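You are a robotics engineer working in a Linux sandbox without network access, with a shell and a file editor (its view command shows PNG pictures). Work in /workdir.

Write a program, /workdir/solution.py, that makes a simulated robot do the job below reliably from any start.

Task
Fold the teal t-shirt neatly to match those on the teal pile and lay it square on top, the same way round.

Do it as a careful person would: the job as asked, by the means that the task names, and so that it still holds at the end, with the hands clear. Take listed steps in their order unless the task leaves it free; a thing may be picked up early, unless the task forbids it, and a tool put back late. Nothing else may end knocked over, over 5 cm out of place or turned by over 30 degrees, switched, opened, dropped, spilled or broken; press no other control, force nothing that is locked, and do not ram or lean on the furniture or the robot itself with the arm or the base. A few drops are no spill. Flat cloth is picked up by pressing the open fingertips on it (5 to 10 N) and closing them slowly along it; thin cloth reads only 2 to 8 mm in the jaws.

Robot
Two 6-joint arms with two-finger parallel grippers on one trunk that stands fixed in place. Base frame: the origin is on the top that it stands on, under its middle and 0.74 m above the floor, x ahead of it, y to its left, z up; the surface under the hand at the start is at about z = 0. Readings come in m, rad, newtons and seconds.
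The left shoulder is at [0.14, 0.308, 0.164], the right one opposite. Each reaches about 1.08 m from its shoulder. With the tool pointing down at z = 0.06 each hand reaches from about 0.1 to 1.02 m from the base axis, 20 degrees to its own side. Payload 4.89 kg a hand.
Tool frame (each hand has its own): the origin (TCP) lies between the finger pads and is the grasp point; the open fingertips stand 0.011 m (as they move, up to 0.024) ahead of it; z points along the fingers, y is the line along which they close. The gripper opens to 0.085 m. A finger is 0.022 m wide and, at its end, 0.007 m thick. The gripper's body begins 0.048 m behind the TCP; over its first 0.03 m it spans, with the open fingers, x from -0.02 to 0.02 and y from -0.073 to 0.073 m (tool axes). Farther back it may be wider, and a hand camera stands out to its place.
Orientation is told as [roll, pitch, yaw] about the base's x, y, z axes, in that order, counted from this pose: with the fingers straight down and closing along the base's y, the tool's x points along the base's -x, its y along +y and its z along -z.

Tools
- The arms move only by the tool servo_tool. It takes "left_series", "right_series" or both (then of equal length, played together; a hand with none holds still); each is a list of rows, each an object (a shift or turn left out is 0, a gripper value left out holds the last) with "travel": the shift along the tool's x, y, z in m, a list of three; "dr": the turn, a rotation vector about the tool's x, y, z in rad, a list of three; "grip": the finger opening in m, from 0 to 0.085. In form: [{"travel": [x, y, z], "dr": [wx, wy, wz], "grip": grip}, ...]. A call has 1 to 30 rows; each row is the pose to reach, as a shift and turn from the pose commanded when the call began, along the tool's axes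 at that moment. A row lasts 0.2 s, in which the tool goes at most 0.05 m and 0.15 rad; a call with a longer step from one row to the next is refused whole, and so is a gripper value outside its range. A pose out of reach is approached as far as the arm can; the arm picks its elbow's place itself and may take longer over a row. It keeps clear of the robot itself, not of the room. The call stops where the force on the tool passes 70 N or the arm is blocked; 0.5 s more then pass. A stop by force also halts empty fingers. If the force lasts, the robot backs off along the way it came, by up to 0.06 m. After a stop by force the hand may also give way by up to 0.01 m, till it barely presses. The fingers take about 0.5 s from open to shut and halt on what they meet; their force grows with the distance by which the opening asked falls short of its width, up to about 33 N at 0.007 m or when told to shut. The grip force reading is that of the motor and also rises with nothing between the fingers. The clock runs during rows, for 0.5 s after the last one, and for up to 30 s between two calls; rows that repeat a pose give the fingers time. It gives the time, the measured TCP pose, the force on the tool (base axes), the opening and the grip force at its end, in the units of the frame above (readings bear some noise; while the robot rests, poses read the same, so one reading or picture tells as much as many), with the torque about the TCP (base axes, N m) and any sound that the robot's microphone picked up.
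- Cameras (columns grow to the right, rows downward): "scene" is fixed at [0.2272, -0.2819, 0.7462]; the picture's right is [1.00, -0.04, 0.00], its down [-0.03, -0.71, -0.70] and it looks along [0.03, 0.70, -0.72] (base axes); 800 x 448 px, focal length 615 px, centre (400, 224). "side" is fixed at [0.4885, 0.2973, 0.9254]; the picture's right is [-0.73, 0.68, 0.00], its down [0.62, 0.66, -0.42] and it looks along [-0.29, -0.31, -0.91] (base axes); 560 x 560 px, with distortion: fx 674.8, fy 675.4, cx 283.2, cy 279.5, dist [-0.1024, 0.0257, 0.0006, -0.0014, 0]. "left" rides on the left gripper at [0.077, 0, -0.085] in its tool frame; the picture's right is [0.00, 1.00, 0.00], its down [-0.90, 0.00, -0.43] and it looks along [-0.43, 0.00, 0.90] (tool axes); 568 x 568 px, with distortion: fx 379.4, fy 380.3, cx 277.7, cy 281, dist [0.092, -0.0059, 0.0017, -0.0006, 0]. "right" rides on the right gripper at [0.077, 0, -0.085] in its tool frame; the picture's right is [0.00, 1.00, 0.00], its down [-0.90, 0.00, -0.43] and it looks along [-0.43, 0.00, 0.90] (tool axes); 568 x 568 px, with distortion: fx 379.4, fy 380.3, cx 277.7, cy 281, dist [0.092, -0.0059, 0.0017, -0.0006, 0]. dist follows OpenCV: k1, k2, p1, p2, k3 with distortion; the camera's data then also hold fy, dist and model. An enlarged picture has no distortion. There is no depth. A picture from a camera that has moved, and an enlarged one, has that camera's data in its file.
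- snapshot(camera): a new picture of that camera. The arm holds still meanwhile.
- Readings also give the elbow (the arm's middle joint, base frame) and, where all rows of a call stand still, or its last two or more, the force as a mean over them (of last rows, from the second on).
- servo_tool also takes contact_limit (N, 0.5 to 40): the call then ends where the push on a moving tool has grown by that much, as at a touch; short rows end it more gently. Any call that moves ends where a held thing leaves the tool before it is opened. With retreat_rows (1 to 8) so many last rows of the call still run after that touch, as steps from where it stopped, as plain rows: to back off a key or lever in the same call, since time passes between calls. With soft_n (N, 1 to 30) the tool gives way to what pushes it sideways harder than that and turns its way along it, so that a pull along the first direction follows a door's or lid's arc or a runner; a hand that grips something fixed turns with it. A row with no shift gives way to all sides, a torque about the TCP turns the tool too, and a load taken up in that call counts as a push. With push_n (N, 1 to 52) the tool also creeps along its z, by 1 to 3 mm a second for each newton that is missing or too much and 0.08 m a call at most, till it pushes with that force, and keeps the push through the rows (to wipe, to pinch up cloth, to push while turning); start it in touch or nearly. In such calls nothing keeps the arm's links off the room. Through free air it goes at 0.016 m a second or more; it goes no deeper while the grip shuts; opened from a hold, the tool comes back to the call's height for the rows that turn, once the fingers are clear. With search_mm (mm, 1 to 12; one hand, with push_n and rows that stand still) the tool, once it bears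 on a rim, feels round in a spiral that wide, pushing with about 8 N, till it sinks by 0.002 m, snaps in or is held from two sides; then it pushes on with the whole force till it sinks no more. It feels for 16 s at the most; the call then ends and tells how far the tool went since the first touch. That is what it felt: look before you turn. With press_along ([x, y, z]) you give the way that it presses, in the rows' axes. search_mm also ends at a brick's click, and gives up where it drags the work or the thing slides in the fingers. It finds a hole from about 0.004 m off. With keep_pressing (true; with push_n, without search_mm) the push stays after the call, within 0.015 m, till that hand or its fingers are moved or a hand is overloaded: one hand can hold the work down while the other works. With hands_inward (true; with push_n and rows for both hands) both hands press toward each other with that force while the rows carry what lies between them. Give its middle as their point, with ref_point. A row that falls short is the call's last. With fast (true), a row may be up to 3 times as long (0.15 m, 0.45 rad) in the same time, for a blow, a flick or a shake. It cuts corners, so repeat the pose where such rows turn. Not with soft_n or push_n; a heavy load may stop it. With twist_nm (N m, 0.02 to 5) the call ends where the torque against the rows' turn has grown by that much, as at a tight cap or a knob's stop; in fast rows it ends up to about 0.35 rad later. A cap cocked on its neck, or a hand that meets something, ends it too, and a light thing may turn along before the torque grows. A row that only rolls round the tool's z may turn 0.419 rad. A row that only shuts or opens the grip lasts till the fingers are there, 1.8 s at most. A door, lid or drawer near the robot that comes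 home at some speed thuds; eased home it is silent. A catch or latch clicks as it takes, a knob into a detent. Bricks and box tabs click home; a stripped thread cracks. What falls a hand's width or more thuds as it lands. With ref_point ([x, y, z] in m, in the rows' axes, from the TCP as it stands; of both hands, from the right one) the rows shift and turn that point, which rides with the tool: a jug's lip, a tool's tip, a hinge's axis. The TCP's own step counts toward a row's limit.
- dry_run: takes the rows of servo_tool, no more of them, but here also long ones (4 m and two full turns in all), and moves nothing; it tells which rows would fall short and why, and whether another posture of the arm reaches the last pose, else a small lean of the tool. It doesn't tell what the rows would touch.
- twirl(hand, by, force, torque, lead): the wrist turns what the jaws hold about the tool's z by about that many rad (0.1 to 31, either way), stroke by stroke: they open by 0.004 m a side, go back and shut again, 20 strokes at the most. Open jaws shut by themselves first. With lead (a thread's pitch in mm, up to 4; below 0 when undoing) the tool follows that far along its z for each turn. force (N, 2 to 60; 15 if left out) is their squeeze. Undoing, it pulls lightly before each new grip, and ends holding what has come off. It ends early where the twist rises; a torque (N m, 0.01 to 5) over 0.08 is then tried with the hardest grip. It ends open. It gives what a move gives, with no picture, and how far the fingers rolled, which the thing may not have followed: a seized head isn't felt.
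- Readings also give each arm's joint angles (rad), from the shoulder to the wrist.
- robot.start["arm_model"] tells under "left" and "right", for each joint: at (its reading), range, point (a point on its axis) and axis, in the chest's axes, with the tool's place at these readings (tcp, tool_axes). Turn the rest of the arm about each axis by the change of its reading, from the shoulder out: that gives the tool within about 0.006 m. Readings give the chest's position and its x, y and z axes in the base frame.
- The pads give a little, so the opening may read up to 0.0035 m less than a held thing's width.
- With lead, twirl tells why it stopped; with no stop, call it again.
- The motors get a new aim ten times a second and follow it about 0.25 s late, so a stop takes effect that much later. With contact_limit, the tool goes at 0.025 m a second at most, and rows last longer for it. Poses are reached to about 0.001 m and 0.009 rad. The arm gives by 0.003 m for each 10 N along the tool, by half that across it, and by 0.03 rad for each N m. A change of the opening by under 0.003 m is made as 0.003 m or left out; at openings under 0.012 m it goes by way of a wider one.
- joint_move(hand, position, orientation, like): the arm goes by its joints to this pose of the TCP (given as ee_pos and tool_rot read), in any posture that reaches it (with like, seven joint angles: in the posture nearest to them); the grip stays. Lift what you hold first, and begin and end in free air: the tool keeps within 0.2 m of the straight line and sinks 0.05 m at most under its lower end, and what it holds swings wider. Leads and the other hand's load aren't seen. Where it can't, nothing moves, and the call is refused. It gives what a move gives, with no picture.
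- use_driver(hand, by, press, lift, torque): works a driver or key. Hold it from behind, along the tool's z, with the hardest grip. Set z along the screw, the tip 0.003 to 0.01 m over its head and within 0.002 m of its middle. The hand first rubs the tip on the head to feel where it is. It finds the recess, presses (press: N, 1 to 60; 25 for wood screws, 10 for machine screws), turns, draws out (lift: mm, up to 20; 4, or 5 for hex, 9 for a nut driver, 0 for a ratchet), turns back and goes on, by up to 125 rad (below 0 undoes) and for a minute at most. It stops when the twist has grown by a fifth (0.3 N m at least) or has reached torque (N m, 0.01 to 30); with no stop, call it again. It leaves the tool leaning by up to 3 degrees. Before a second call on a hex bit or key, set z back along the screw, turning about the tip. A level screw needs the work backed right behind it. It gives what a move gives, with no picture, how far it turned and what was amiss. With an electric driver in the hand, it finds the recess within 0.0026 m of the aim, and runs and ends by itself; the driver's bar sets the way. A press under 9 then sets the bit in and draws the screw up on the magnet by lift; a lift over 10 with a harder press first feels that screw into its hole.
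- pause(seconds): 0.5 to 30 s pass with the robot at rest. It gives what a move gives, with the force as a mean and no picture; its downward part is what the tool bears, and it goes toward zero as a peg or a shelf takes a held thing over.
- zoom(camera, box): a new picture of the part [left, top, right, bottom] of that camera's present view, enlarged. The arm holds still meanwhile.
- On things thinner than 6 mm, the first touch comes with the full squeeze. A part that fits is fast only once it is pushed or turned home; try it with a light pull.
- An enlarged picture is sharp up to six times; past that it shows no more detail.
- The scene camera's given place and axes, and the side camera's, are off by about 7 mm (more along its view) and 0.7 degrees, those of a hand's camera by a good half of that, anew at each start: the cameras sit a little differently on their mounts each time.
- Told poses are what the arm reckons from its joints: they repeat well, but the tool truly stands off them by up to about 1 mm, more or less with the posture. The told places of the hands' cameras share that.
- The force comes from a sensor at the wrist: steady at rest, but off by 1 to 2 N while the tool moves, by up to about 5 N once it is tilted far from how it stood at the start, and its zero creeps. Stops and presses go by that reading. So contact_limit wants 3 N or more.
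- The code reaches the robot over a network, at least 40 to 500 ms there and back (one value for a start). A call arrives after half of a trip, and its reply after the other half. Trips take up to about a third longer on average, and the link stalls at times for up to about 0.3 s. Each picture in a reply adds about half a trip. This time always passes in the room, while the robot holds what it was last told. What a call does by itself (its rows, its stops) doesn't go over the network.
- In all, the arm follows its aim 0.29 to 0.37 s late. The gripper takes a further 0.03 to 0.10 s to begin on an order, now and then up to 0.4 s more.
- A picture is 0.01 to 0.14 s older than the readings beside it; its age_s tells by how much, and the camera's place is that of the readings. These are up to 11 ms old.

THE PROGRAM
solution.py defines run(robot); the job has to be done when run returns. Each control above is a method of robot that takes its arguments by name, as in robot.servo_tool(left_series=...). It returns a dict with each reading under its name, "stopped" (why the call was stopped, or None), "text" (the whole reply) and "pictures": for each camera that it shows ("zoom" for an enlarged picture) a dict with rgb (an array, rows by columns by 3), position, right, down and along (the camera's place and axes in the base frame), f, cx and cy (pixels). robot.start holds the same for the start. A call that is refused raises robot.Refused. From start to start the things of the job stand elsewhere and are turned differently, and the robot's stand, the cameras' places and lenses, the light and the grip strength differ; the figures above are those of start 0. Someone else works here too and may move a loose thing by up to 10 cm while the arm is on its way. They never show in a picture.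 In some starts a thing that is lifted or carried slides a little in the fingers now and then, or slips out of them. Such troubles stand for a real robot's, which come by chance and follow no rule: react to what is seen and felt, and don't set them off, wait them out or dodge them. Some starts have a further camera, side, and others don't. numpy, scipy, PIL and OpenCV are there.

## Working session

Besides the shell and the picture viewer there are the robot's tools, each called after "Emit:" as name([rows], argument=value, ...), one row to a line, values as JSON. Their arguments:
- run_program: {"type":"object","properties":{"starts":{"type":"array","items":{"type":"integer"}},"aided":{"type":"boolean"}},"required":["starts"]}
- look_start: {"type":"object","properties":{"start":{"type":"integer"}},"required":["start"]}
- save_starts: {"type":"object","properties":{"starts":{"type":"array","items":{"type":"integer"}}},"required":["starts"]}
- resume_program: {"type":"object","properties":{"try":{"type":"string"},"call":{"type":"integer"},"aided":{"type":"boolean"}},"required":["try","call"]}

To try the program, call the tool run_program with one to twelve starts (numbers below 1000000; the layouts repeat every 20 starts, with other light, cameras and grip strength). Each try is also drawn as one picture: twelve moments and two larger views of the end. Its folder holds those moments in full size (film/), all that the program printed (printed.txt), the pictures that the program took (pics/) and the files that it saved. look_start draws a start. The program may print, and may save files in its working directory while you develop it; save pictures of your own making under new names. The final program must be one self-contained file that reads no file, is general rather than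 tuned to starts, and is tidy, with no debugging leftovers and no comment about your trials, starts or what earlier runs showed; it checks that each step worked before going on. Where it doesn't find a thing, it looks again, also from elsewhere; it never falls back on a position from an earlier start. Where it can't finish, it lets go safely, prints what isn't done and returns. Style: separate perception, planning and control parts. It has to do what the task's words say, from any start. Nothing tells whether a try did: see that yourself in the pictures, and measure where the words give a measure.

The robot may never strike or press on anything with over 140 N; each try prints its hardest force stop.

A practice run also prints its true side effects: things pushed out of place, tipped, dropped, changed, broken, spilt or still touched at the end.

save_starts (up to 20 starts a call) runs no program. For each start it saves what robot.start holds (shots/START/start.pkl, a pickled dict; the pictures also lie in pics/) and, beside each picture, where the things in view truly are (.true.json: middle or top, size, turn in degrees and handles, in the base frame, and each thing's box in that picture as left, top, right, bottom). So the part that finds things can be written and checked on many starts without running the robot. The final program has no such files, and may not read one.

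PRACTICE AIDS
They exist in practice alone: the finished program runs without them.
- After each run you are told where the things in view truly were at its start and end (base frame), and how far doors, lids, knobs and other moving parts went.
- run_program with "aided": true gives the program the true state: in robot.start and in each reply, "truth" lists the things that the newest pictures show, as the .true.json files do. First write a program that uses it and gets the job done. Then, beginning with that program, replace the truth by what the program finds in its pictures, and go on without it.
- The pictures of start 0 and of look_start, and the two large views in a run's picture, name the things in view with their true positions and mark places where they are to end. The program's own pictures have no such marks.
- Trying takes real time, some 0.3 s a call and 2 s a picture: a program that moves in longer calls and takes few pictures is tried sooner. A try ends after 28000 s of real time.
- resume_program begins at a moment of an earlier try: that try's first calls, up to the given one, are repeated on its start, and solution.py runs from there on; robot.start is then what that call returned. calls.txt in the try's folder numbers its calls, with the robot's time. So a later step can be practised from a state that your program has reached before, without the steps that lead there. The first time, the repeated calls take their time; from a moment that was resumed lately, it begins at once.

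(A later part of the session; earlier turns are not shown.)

View /workdir/dev/m0.png

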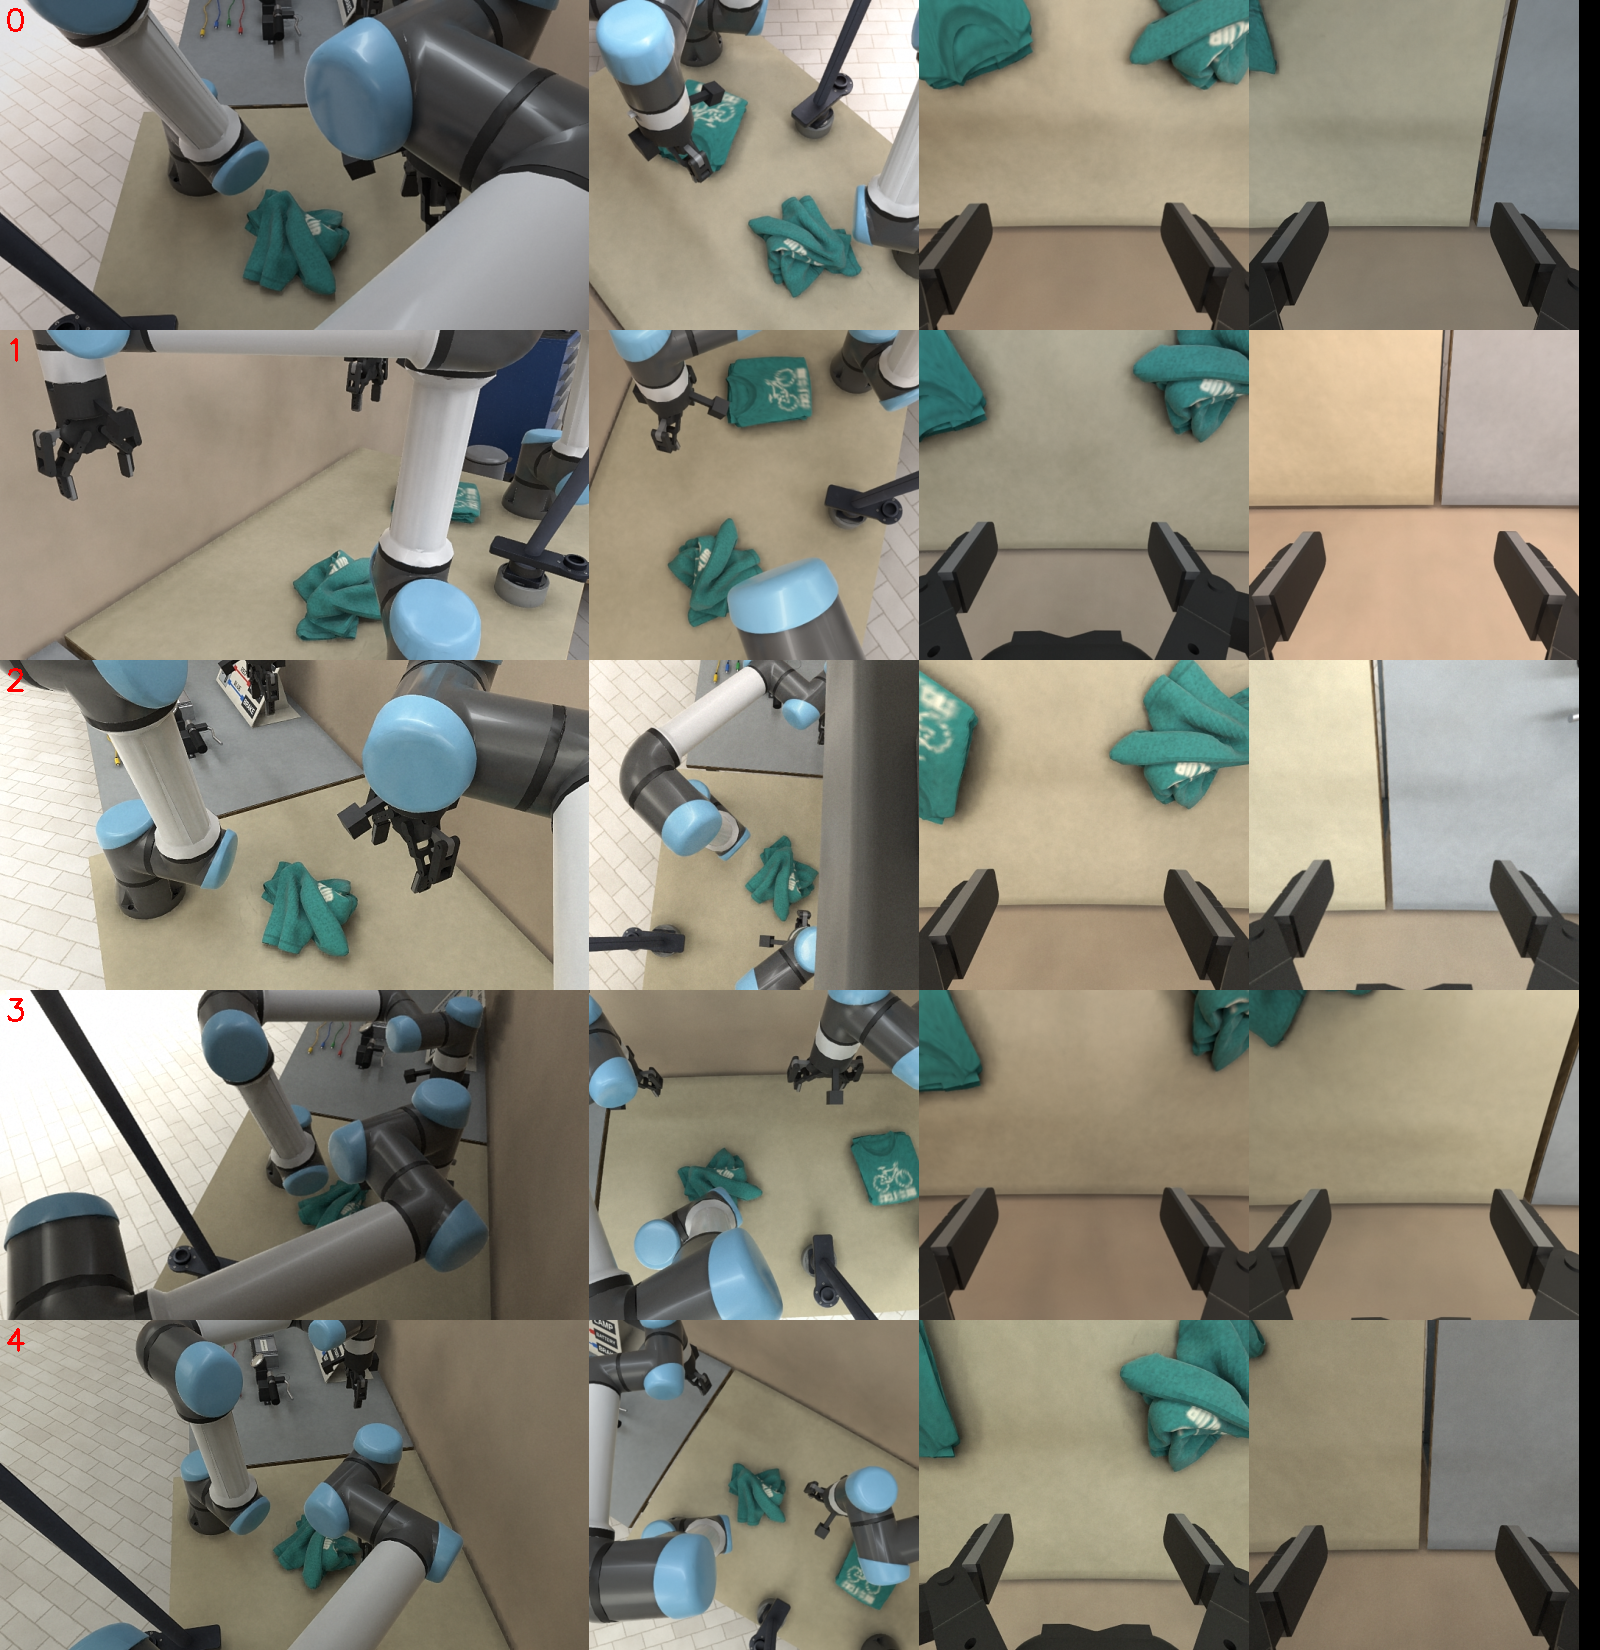

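View /workdir/dev/m1.png

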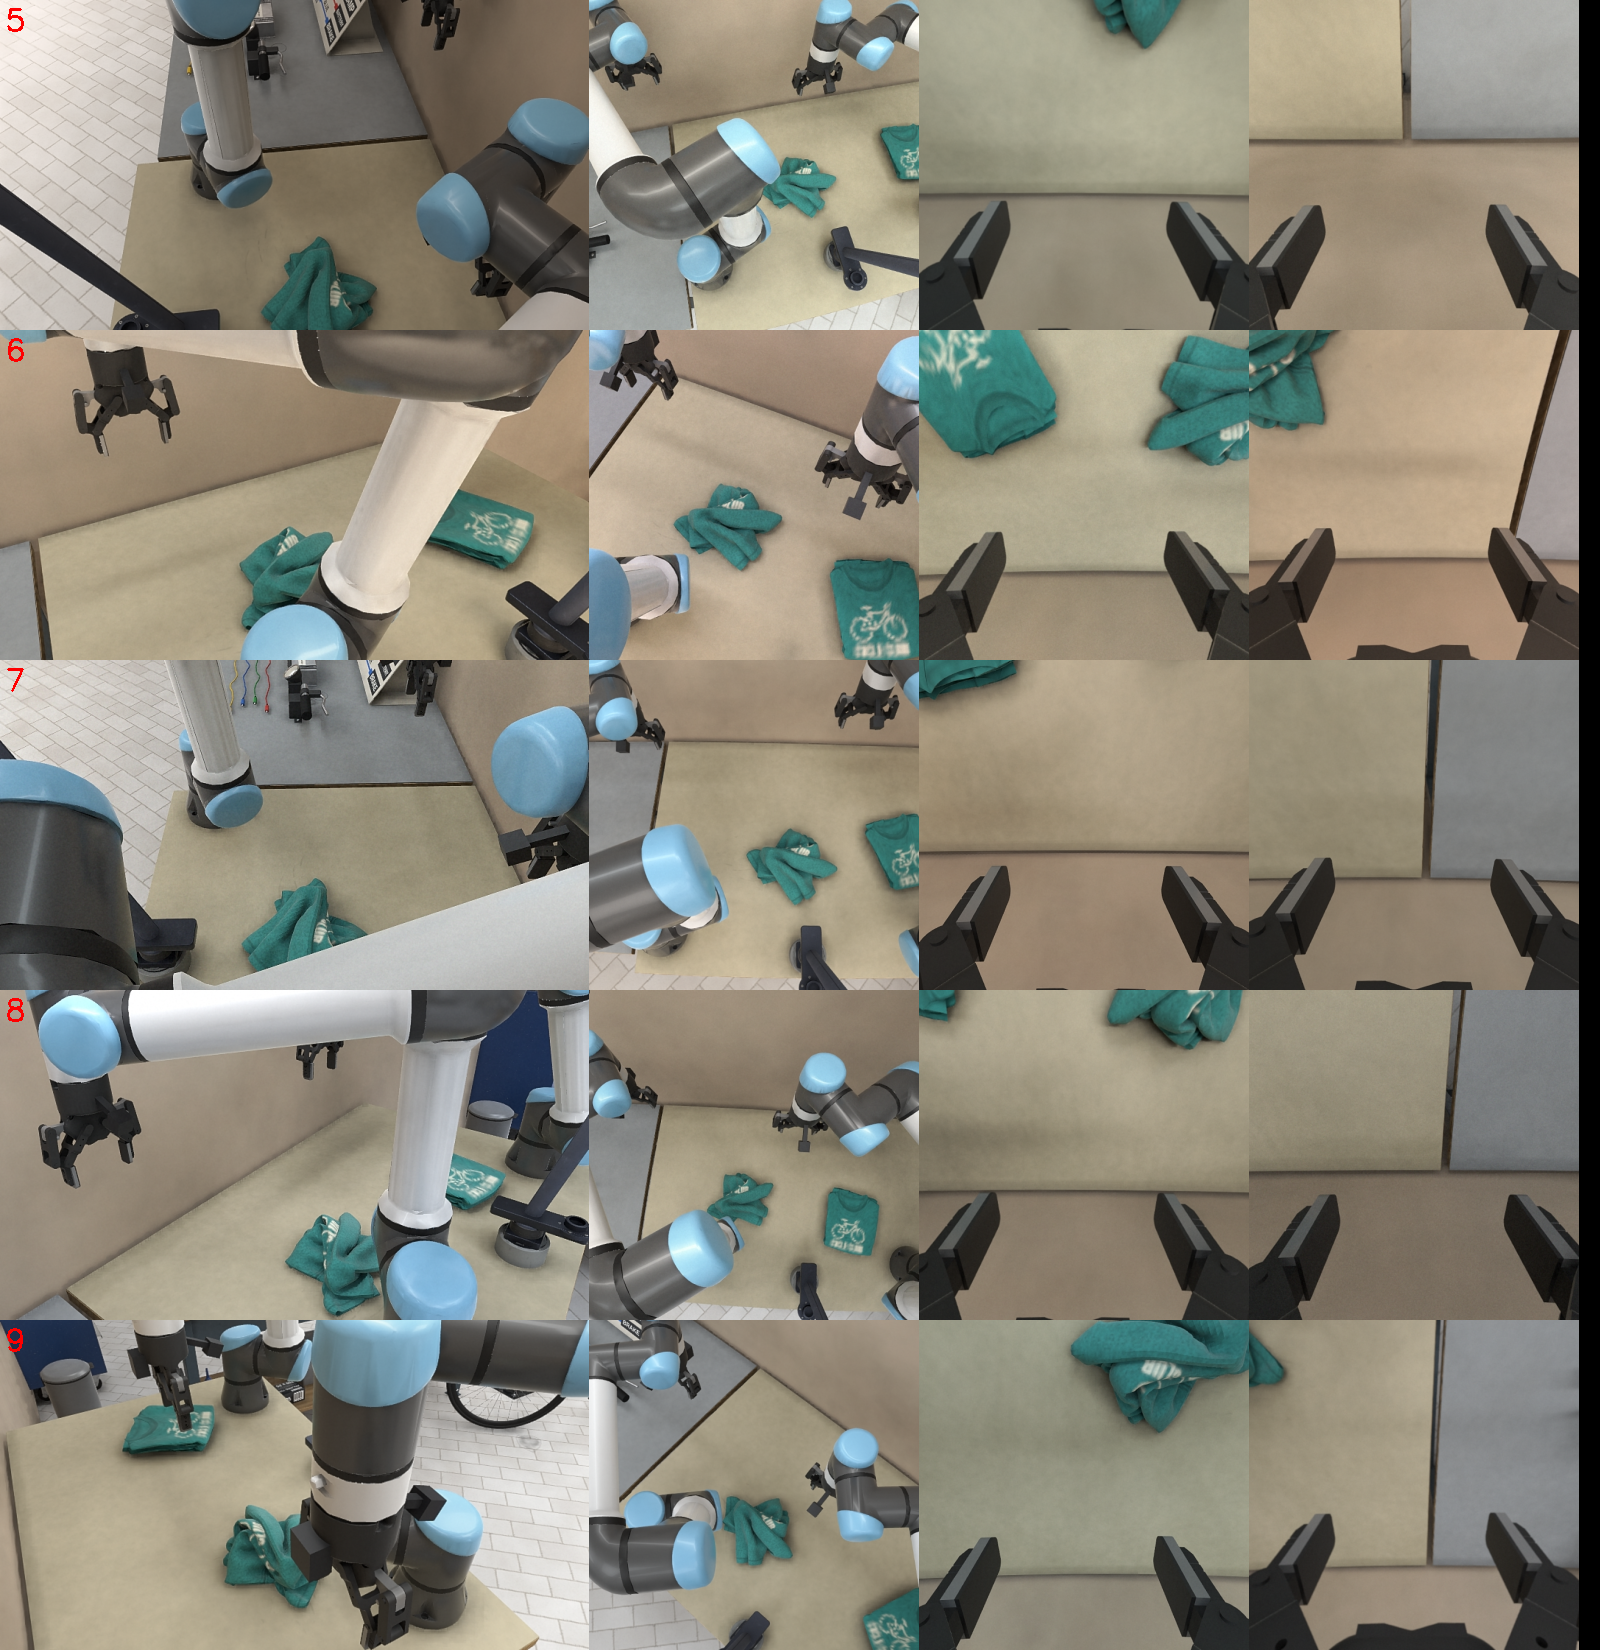

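View /workdir/dev/m2.png

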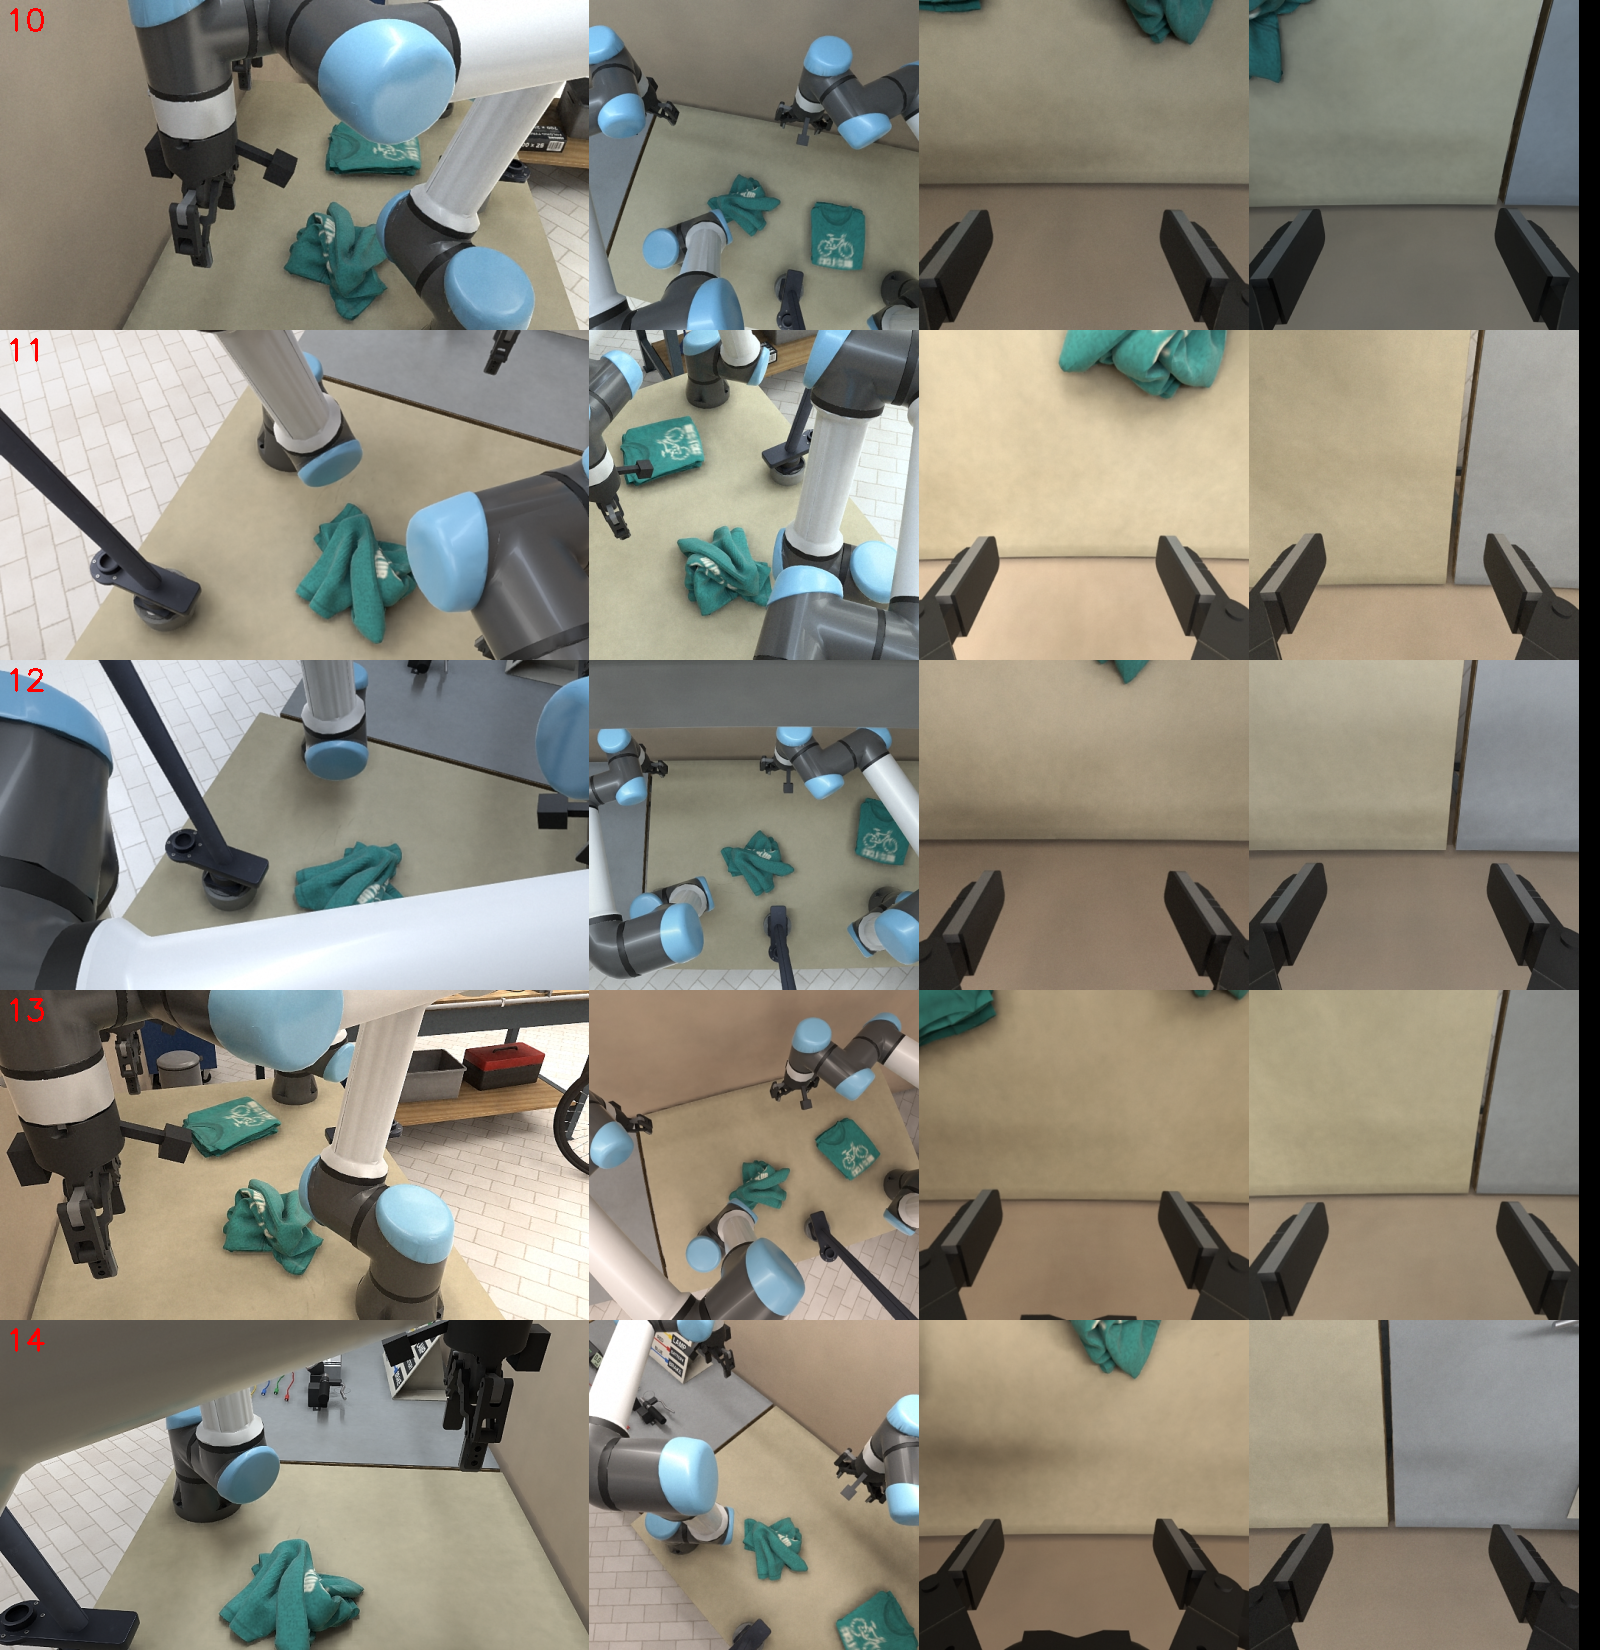

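View /workdir/dev/m3.png

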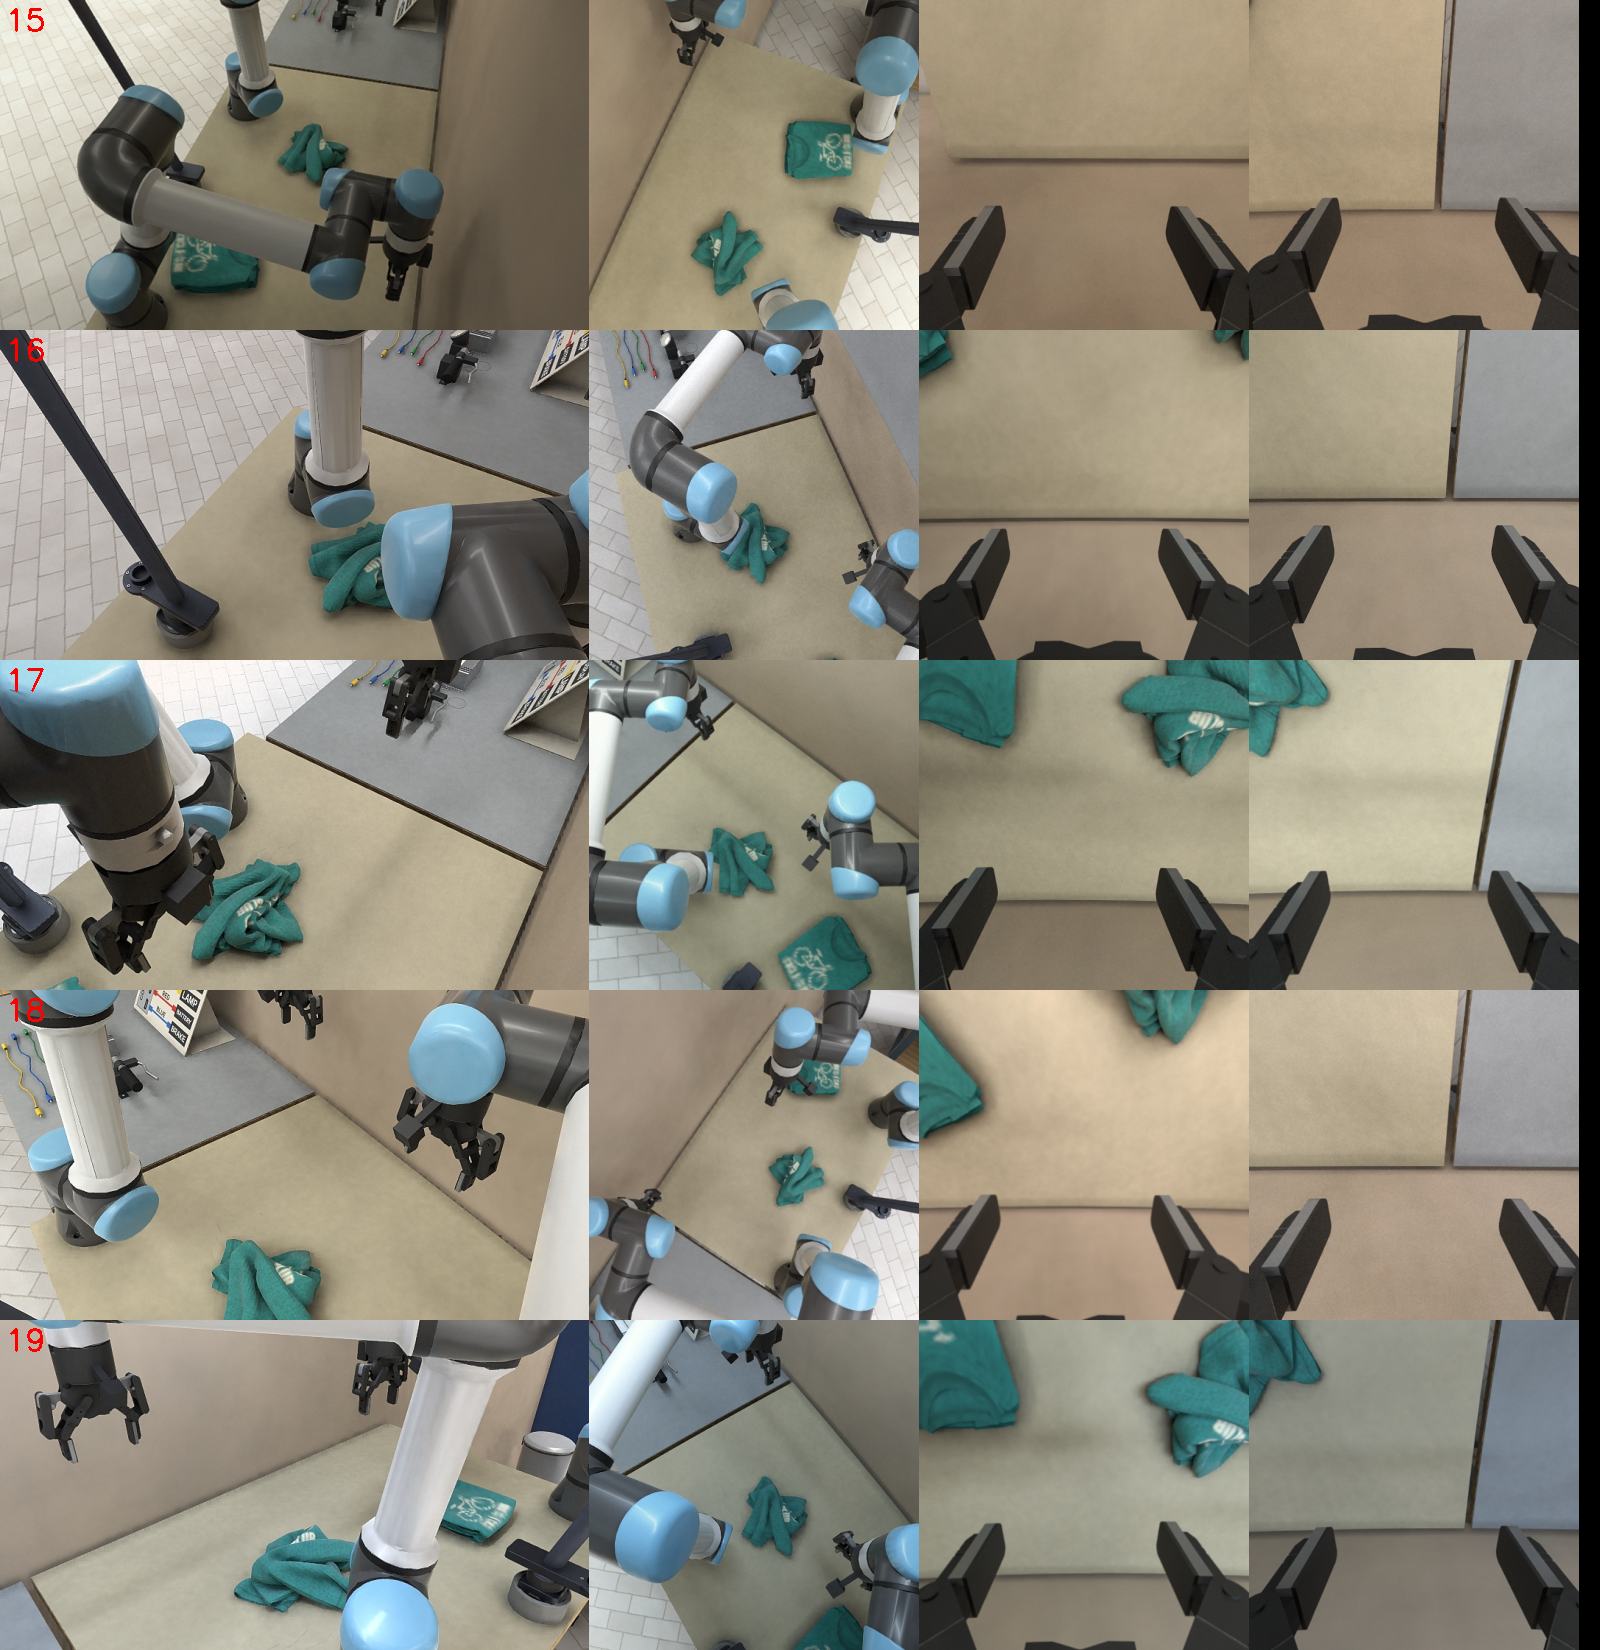

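```bash
cd /workdir
cat > dev/lib0.py <<'E'
import numpy as np, time, os, pickle
from scipy.spatial.transform import Rotation as Rot, Slerp
R0=np.diag([-1.,1,-1])
def rpy(r=0,p=0,y=0): return Rot.from_euler('xyz',[r,p,y]).as_matrix()@R0
class Bot:
    def __init__(s,robot):
        s.r=robot; s.last=robot.start; s.t0=time.time()
    def pose(s,h):
        return np.array(s.last[h+'_ee_pos'],float), rpy(*s.last[h+'_tool_rot'])
    def call(s,name,**k):
        t=time.time(); t_sim=s.last.get('time',0)
        r=getattr(s.r,name)(**k)
        if 'left_ee_pos' in r: s.last=r
        print(f"[{name}] real {time.time()-t:.1f}s sim {r.get('time',0)-t_sim:.1f} t={r.get('time')} stop={r.get('stopped')} pics={list(r.get('pictures',{}))}",
          *[f"{h[0]} {r.get(h+'_ee_pos')} F{r.get(h+'_contact_force')} o{r.get(h+'_opening')}" for h in ('left','right') if h+'_ee_pos' in r])
        return r
    def rows(s,h,poses,grips=None):
        p0,Rc=s.pose(h); out=[]
        for i,(p,R) in enumerate(poses):
            row={'travel':(Rc.T@(np.array(p)-p0)).tolist(),'dr':Rot.from_matrix(Rc.T@R).as_rotvec().tolist()}
            if grips is not None and grips[i] is not None: row['grip']=float(grips[i])
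            out.append(row)
        return out
    def move(s,left=None,right=None,step=0.04,turn=0.13,grip={},**kw):
        tg={h:v for h,v in (('left',left),('right',right)) if v is not None}
        n=1; path={}
        for h,(p,R) in tg.items():
            p0,Rc=s.pose(h)
            if R is None: R=Rc
            tg[h]=(np.array(p,float),R)
            n=max(n,int(np.ceil(np.linalg.norm(p-p0)/step)),int(np.ceil(Rot.from_matrix(Rc.T@R).magnitude()/turn)))
        for h,(p,R) in tg.items():
            p0,Rc=s.pose(h); rv=Rot.from_matrix(Rc.T@R).as_rotvec()
            path[h]=[(p0+(p-p0)*t,Rc@Rot.from_rotvec(rv*t).as_matrix()) for t in np.arange(1,n+1)/n]
        for i in range(0,n,30):
            a={h+'_series':s.rows(h,v[i:i+30],[grip.get(h)]*30) for h,v in path.items()}
            r=s.call('servo_tool',**a,**kw)
            if r['stopped']: break
        return r
    def grip(s,n=1,**g):
        a={}
        for h,v in g.items():
            if h in('left','right'):
                o=s.last[h+'_opening']
                a[h+'_series']=[{'grip':float(np.clip(o+(v-o)*(i+1)/n,0,0.085))} for i in range(n)]
        return s.call('servo_tool',**a,**{k:v for k,v in g.items() if k not in('left','right')})
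    def snap(s,c): return s.call('snapshot',camera=c)
E
cat > solution.py <<'E'
import sys, os
sys.path.insert(0,'/workdir/dev')
from lib0 import *
def run(robot):
    print(os.getcwd(), os.listdir('.'))
    b=Bot(robot)
    print(robot.start.get('truth'))
    r=b.move(left=((0.33,0.25,0.55),rpy(0,0.445,0)),right=((0.28,-0.22,0.40),rpy(0,0.445,0)))
    print(r['text']); print(r.keys())
    r=b.snap('left'); print(r['text']); print(r.keys())
    r=b.snap('right')
    r=b.call('zoom',camera='left',box=[150,130,380,360]); print(r['text']); print({k:(v if k!='rgb' else v.shape) for k,v in r['pictures']['zoom'].items()})
    r=b.call('zoom',camera='right',box=[130,110,410,390])
    r=b.move(left=((0.27,0.21,0.15),rpy(0,0,0)),grip={'left':0.05})
    r=b.move(left=((0.27,0.21,0.0),rpy(0,0,0)),step=0.02,contact_limit=5); print(r['text'])
    r=b.grip(n=6,left=0.0); print(r['text'])
    r=b.move(left=((0.40,0.21,0.7),rpy(0,0,0)),right=((0.38,-0.3,0.35),rpy(np.pi/2,0,0)@Rot.from_euler('z',-np.pi/2).as_matrix())); print(r['text'])
    r=b.snap('right'); print(r.get('truth'))
    r=b.snap('scene')
    r=b.snap('side')
E
```

```text
(no output)
```

Emit:
run_program(starts=[0], aided=true)

```text
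start 0: the program ran to its end; ended at 28 s after 12 calls; force stops 0; side effects: club tee is still touched; picture: runs/002_start0/film.png
truly, at the start (base frame, m): teal t-shirt middle [0.268, 0.213, 0.026], its own corners (two of the hem, then the upper outer ends) [[0.223, 0.173, 0.006], [0.233, 0.226, 0.002], [0.288, 0.184, 0.001], [0.22, 0.351, 0.007]], the middle of its top edge [0.294, 0.262, 0.002], 20% lying open; folded teal t-shirt middle [0.231, -0.193, 0.031], turned -65.0 degrees; folded teal t-shirt middle [0.244, -0.195, 0.01], turned -68.0 degrees
truly, at the end (base frame, m): teal t-shirt middle [0.396, 0.212, 0.53], its own corners (two of the hem, then the upper outer ends) [[0.305, 0.199, 0.43], [0.374, 0.214, 0.476], [0.391, 0.162, 0.426], [0.379, 0.272, 0.355]], the middle of its top edge [0.419, 0.212, 0.439], 12% lying open; folded teal t-shirt middle [0.231, -0.193, 0.031], turned -65.0 degrees; folded teal t-shirt middle [0.244, -0.195, 0.01], turned -68.0 degrees
st_torque: [-0.1, 0.05, 0.02]
right_opening: 0.0851
right_gripper_force: 0.0
right_joint angles: [0.192, -0.276, 0.0, 1.62, 0.904, 1.487, 0.171]
right_elbow: [-0.0549, -0.4352, 0.5729]
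left joints allow a turn about the tool's z of: [3.316, -2.618]
chest position: [0.0001, 0.0, 0.164]
chest axes: [[1.0, 0.0, 0.0], [0.0, 1.0, 0.0], [0.0, 0.0, 1.0]]
[servo_tool] real 83.3s sim 4.9 t=26.3 stop=None pics=[] l [0.3992, 0.21, 0.6916] F[0.9, 0.8, -0.1] o0.0076 r [0.3777, -0.2981, 0.3508] F[-2.2, 4.5, 0.4] o0.0851
time: 26.3
left_ee_pos: [0.3992, 0.21, 0.6916]
left_tool_rot: [-0.002, -0.005, -0.002]
left_contact_force: [0.9, 0.8, -0.1]
left_wrist_torque: [-0.11, 0.11, 0.0]
left_opening: 0.0076
left_gripper_force: 5.5
left_joint angles: [0.211, 0.311, 0.0, 0.068, 0.382, 1.571, 0.209]
left_elbow: [0.1851, 0.3862, 0.5689]
left hand out of reach, approached as far as the arm can: row 19 (row 19: joint 3 at its end (1 is at the shoulder); short by 0.008 m and 0.0 rad)
right_ee_pos: [0.3777, -0.2981, 0.3508]
right_tool_rot: [0.756, -1.515, 0.796]
right_contact_force: [-2.2, 4.5, 0.4]
right_wrist_torque: [-0.12, -0.06, -0.32]
right_opening: 0.0851
right_gripper_force: 0.1
right_joint angles: [-0.777, -0.168, 0.0, 2.056, 0.377, 0.759, -3.06]
right_elbow: [0.014, -0.365, 0.5831]
right hand out of reach, approached as far as the arm can: row 19 (row 19: joint 6 at its end (1 is at the shoulder); short by 0.003 m and 0.052 rad)
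left joints allow a turn about the tool's z of: [3.142, -2.793]
right joints allow a turn about the tool's z of: [6.109, 0.0]
chest position: [0.0002, 0.0, 0.164]
chest axes: [[1.0, -0.0001, 0.0], [0.0001, 1.0, 0.0], [0.0, 0.0, 1.0]]
[snapshot] real 4.5s sim -26.3 t=None stop=None pics=['right']
[{'name': 'teal t-shirt', 'centre': [0.398, 0.212, 0.531], 'corners': [[0.378, 0.322, 0.503], [0.296, 0.179, 0.464], [0.429, 0.141, 0.573], [0.515, 0.218, 0.439]], 'top_z': 0.687, 'own_corners': [[0.309, 0.198, 0.429], [0.376, 0.214, 0.477], [0.396, 0.163, 0.426], [0.383, 0.271, 0.355]], 'lies_open': 0.12, 'neck': [0.423, 0.213, 0.44]}, {'name': 'folded teal t-shirt', 'centre': [0.231, -0.193, 0.031], 'size': [0.215, 0.244, 0.021], 'yaw': -65.0, 'tilt': 0, 'foot_top_z': [0.021, 0.041]}, {'name': 'folded teal t-shirt', 'centre': [0.244, -0.195, 0.01], 'size': [0.215, 0.244, 0.021], 'yaw': -68.0, 'tilt': 0, 'foot_top_z': [-0.002, 0.022]}]
[snapshot] real 5.1s sim -26.3 t=None stop=None pics=['scene']
[snapshot] real 6.0s sim -26.3 t=None stop=None pics=['side']
```

```bash
cd /workdir; ls -R runs | head -50; cat runs/002_start0/calls.txt | cut -c1-200; grep '^\[' runs/002_start0/printed.txt | cut -c1-220; head -60 runs/002_start0/printed.txt | cut -c1-300
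```

```text
runs:
002_start0

runs/002_start0:
calls.txt
film
film.png
pics
printed.txt
solution.py

runs/002_start0/film:
00_0s.png
01_8s.png
02_8s.png
03_14s.png
04_14s.png
05_21s.png
06_21s.png
07_27s.png
08_27s.png
09_27s.png
10_27s.png
11_28s.png

runs/002_start0/pics:
000_left.json
000_left.png
000_right.json
000_right.png
000_scene.json
000_scene.png
000_side.json
000_side.png
002_left.json
002_left.png
003_right.json
003_right.png
004_zoom.json
004_zoom.png
005_zoom.json
005_zoom.png
013_right.json
013_right.png
015_scene.json
015_scene.png
016_side.json
016_side.png
1 2.7 s servo_tool
2 3.0 s snapshot
3 3.5 s snapshot
4 4.2 s zoom
5 4.7 s zoom
6 8.0 s servo_tool
7 13.6 s servo_tool
8 21.4 s servo_tool
9 26.3 s servo_tool
10 26.6 s snapshot
11 27.1 s snapshot
12 27.7 s snapshot
[{'name': 'teal t-shirt', 'centre': [0.268, 0.213, 0.026], 'corners': [[0.208, 0.35, 0.008], [0.161, 0.142, 0.005], [0.317, 0.089, 0.03], [0.366, 0.283, 0.003]], 'top_z': 0.08, 'own_corners': [[0.223, 0.173, 0.006], [0.2
[servo_tool] real 2.2s sim 2.7 t=2.7 stop=None pics=[] l [0.33, 0.2499, 0.5504] F[0.2, -0.5, -0.9] o0.0851 r [0.2794, -0.2203, 0.4] F[-0.3, 0.3, -0.6] o0.0851
[snapshot] real 1.6s sim -2.7 t=None stop=None pics=['left']
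[snapshot] real 1.8s sim -2.7 t=None stop=None pics=['right']
[zoom] real 1.7s sim -2.7 t=None stop=None pics=['zoom']
[zoom] real 1.5s sim -2.7 t=None stop=None pics=['zoom']
[servo_tool] real 2.9s sim 5.3 t=8.0 stop=None pics=[] l [0.2678, 0.2092, 0.1502] F[0.4, 0.4, -0.1] o0.0504 r [0.2799, -0.22, 0.4003] F[-0.1, 0.8, -0.9] o0.0851
[servo_tool] real 62.1s sim 5.6 t=13.6 stop=stopped in row 7 (left hand): the force on the tool changed by as much as was asked; the commanded pose now lies on the row's line, as far along as the tool got pics=[] l [0.27
[servo_tool] real 188.0s sim 7.8 t=21.4 stop=None pics=[] l [0.2708, 0.209, 0.0453] F[0.5, 0.2, 2.3] o0.0085 r [0.2799, -0.22, 0.4003] F[-0.2, 0.7, -1.1] o0.0851
[servo_tool] real 83.3s sim 4.9 t=26.3 stop=None pics=[] l [0.3992, 0.21, 0.6916] F[0.9, 0.8, -0.1] o0.0076 r [0.3777, -0.2981, 0.3508] F[-2.2, 4.5, 0.4] o0.0851
[snapshot] real 4.5s sim -26.3 t=None stop=None pics=['right']
[{'name': 'teal t-shirt', 'centre': [0.398, 0.212, 0.531], 'corners': [[0.378, 0.322, 0.503], [0.296, 0.179, 0.464], [0.429, 0.141, 0.573], [0.515, 0.218, 0.439]], 'top_z': 0.687, 'own_corners': [[0.309, 0.198, 0.429], [
[snapshot] real 5.1s sim -26.3 t=None stop=None pics=['scene']
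[snapshot] real 6.0s sim -26.3 t=None stop=None pics=['side']
/workdir/runs/002_start0 ['.link', 'solution.py', 'printed.txt', 'pics']
[{'name': 'teal t-shirt', 'centre': [0.268, 0.213, 0.026], 'corners': [[0.208, 0.35, 0.008], [0.161, 0.142, 0.005], [0.317, 0.089, 0.03], [0.366, 0.283, 0.003]], 'top_z': 0.08, 'own_corners': [[0.223, 0.173, 0.006], [0.233, 0.226, 0.002], [0.288, 0.184, 0.001], [0.22, 0.351, 0.007]], 'lies_open': 0.
[servo_tool] real 2.2s sim 2.7 t=2.7 stop=None pics=[] l [0.33, 0.2499, 0.5504] F[0.2, -0.5, -0.9] o0.0851 r [0.2794, -0.2203, 0.4] F[-0.3, 0.3, -0.6] o0.0851
time: 2.7
left_ee_pos: [0.33, 0.2499, 0.5504]
left_tool_rot: [0.002, 0.441, 0.004]
left_contact_force: [0.2, -0.5, -0.9]
left_wrist_torque: [0.07, 0.09, -0.04]
left_opening: 0.0851
left_gripper_force: 0.1
left_joint angles: [0.096, -0.058, 0.0, 1.023, 0.525, 1.531, 0.089]
left_elbow: [0.0351, 0.4149, 0.5881]
right_ee_pos: [0.2794, -0.2203, 0.4]
right_tool_rot: [0.005, 0.445, 0.004]
right_contact_force: [-0.3, 0.3, -0.6]
right_wrist_torque: [-0.05, -0.01, 0.0]
right_opening: 0.0851
right_gripper_force: 0.1
right_joint angles: [0.19, -0.279, 0.0, 1.623, 0.906, 1.485, 0.169]
right_elbow: [-0.0571, -0.4348, 0.5719]
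left joints allow a turn about the tool's z of: [3.142, -2.967]
right joints allow a turn about the tool's z of: [2.793, -3.142]
chest position: [0.0001, 0.0, 0.164]
chest axes: [[1.0, -0.0001, 0.0], [0.0001, 1.0, 0.0], [0.0, 0.0, 1.0]]
dict_keys(['stopped', 'text', 'time', 'left_ee_pos', 'left_tool_rot', 'left_contact_force', 'left_wrist_torque', 'left_opening', 'left_gripper_force', 'left_joint angles', 'left_elbow', 'right_ee_pos', 'right_tool_rot', 'right_contact_force', 'right_wrist_torque', 'right_opening', 'right_gripper_for
[snapshot] real 1.6s sim -2.7 t=None stop=None pics=['left']
taken
dict_keys(['stopped', 'text', 'taken', 'truth', 'pictures'])
[snapshot] real 1.8s sim -2.7 t=None stop=None pics=['right']
[zoom] real 1.7s sim -2.7 t=None stop=None pics=['zoom']
2.49 times; it has an f, cx and cy of its own
{'position': array([0.2976, 0.25  , 0.6598]), 'right': array([-0.0052,  1.    , -0.0012]), 'down': array([ 1.    ,  0.0052, -0.0015]), 'along': array([-0.0015, -0.0012, -1.    ]), 'f': 945.5, 'cx': 314.5, 'cy': 371.7, 'age_s': 0.091, 'rgb': (568, 568, 3)}
[zoom] real 1.5s sim -2.7 t=None stop=None pics=['zoom']
[servo_tool] real 2.9s sim 5.3 t=8.0 stop=None pics=[] l [0.2678, 0.2092, 0.1502] F[0.4, 0.4, -0.1] o0.0504 r [0.2799, -0.22, 0.4003] F[-0.1, 0.8, -0.9] o0.0851
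[servo_tool] real 62.1s sim 5.6 t=13.6 stop=stopped in row 7 (left hand): the force on the tool changed by as much as was asked; the commanded pose now lies on the row's line, as far along as the tool got pics=[] l [0.2705, 0.2094, 0.0451] F[0.3, 1.0, 2.2] o0.0504 r [0.2799, -0.22, 0.4003] F[-0.4, 0
time: 13.6
left_ee_pos: [0.2705, 0.2094, 0.0451]
left_tool_rot: [-0.004, 0.004, 0.0]
left_contact_force: [0.3, 1.0, 2.2]
left_wrist_torque: [-0.12, 0.11, -0.01]
left_opening: 0.0504
left_gripper_force: 1.0
left_joint angles: [0.316, -0.232, 0.0, 2.635, 2.403, 1.567, 0.314]
left_elbow: [-0.0352, 0.4441, 0.5781]
right_ee_pos: [0.2799, -0.22, 0.4003]
right_tool_rot: [0.004, 0.447, 0.004]
right_contact_force: [-0.4, 0.7, -1.0]
right_wrist_torque: [-0.1, 0.01, 0.03]
right_opening: 0.0851
right_gripper_force: 0.0
right_joint angles: [0.192, -0.276, 0.0, 1.62, 0.904, 1.487, 0.171]
right_elbow: [-0.0549, -0.4352, 0.5729]
left joints allow a turn about the tool's z of: [3.316, -2.618]
chest position: [0.0001, 0.0, 0.164]
chest axes: [[1.0, 0.0, 0.0], [0.0, 1.0, 0.0], [0.0, 0.0, 1.0]]
stopped in row 7 (left hand): the force on the tool changed by as much as was asked; the commanded pose now lies on the row's line, as far along as the tool got
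[servo_tool] real 188.0s sim 7.8 t=21.4 stop=None pics=[] l [0.2708, 0.209, 0.0453] F[0.5, 0.2, 2.3] o0.0085 r [0.2799, -0.22, 0.4003] F[-0.2, 0.7, -1.1] o0.0851
time: 21.4
left_ee_pos: [0.2708, 0.209, 0.0453]
left_tool_rot: [-0.004, -0.003, -0.003]
```

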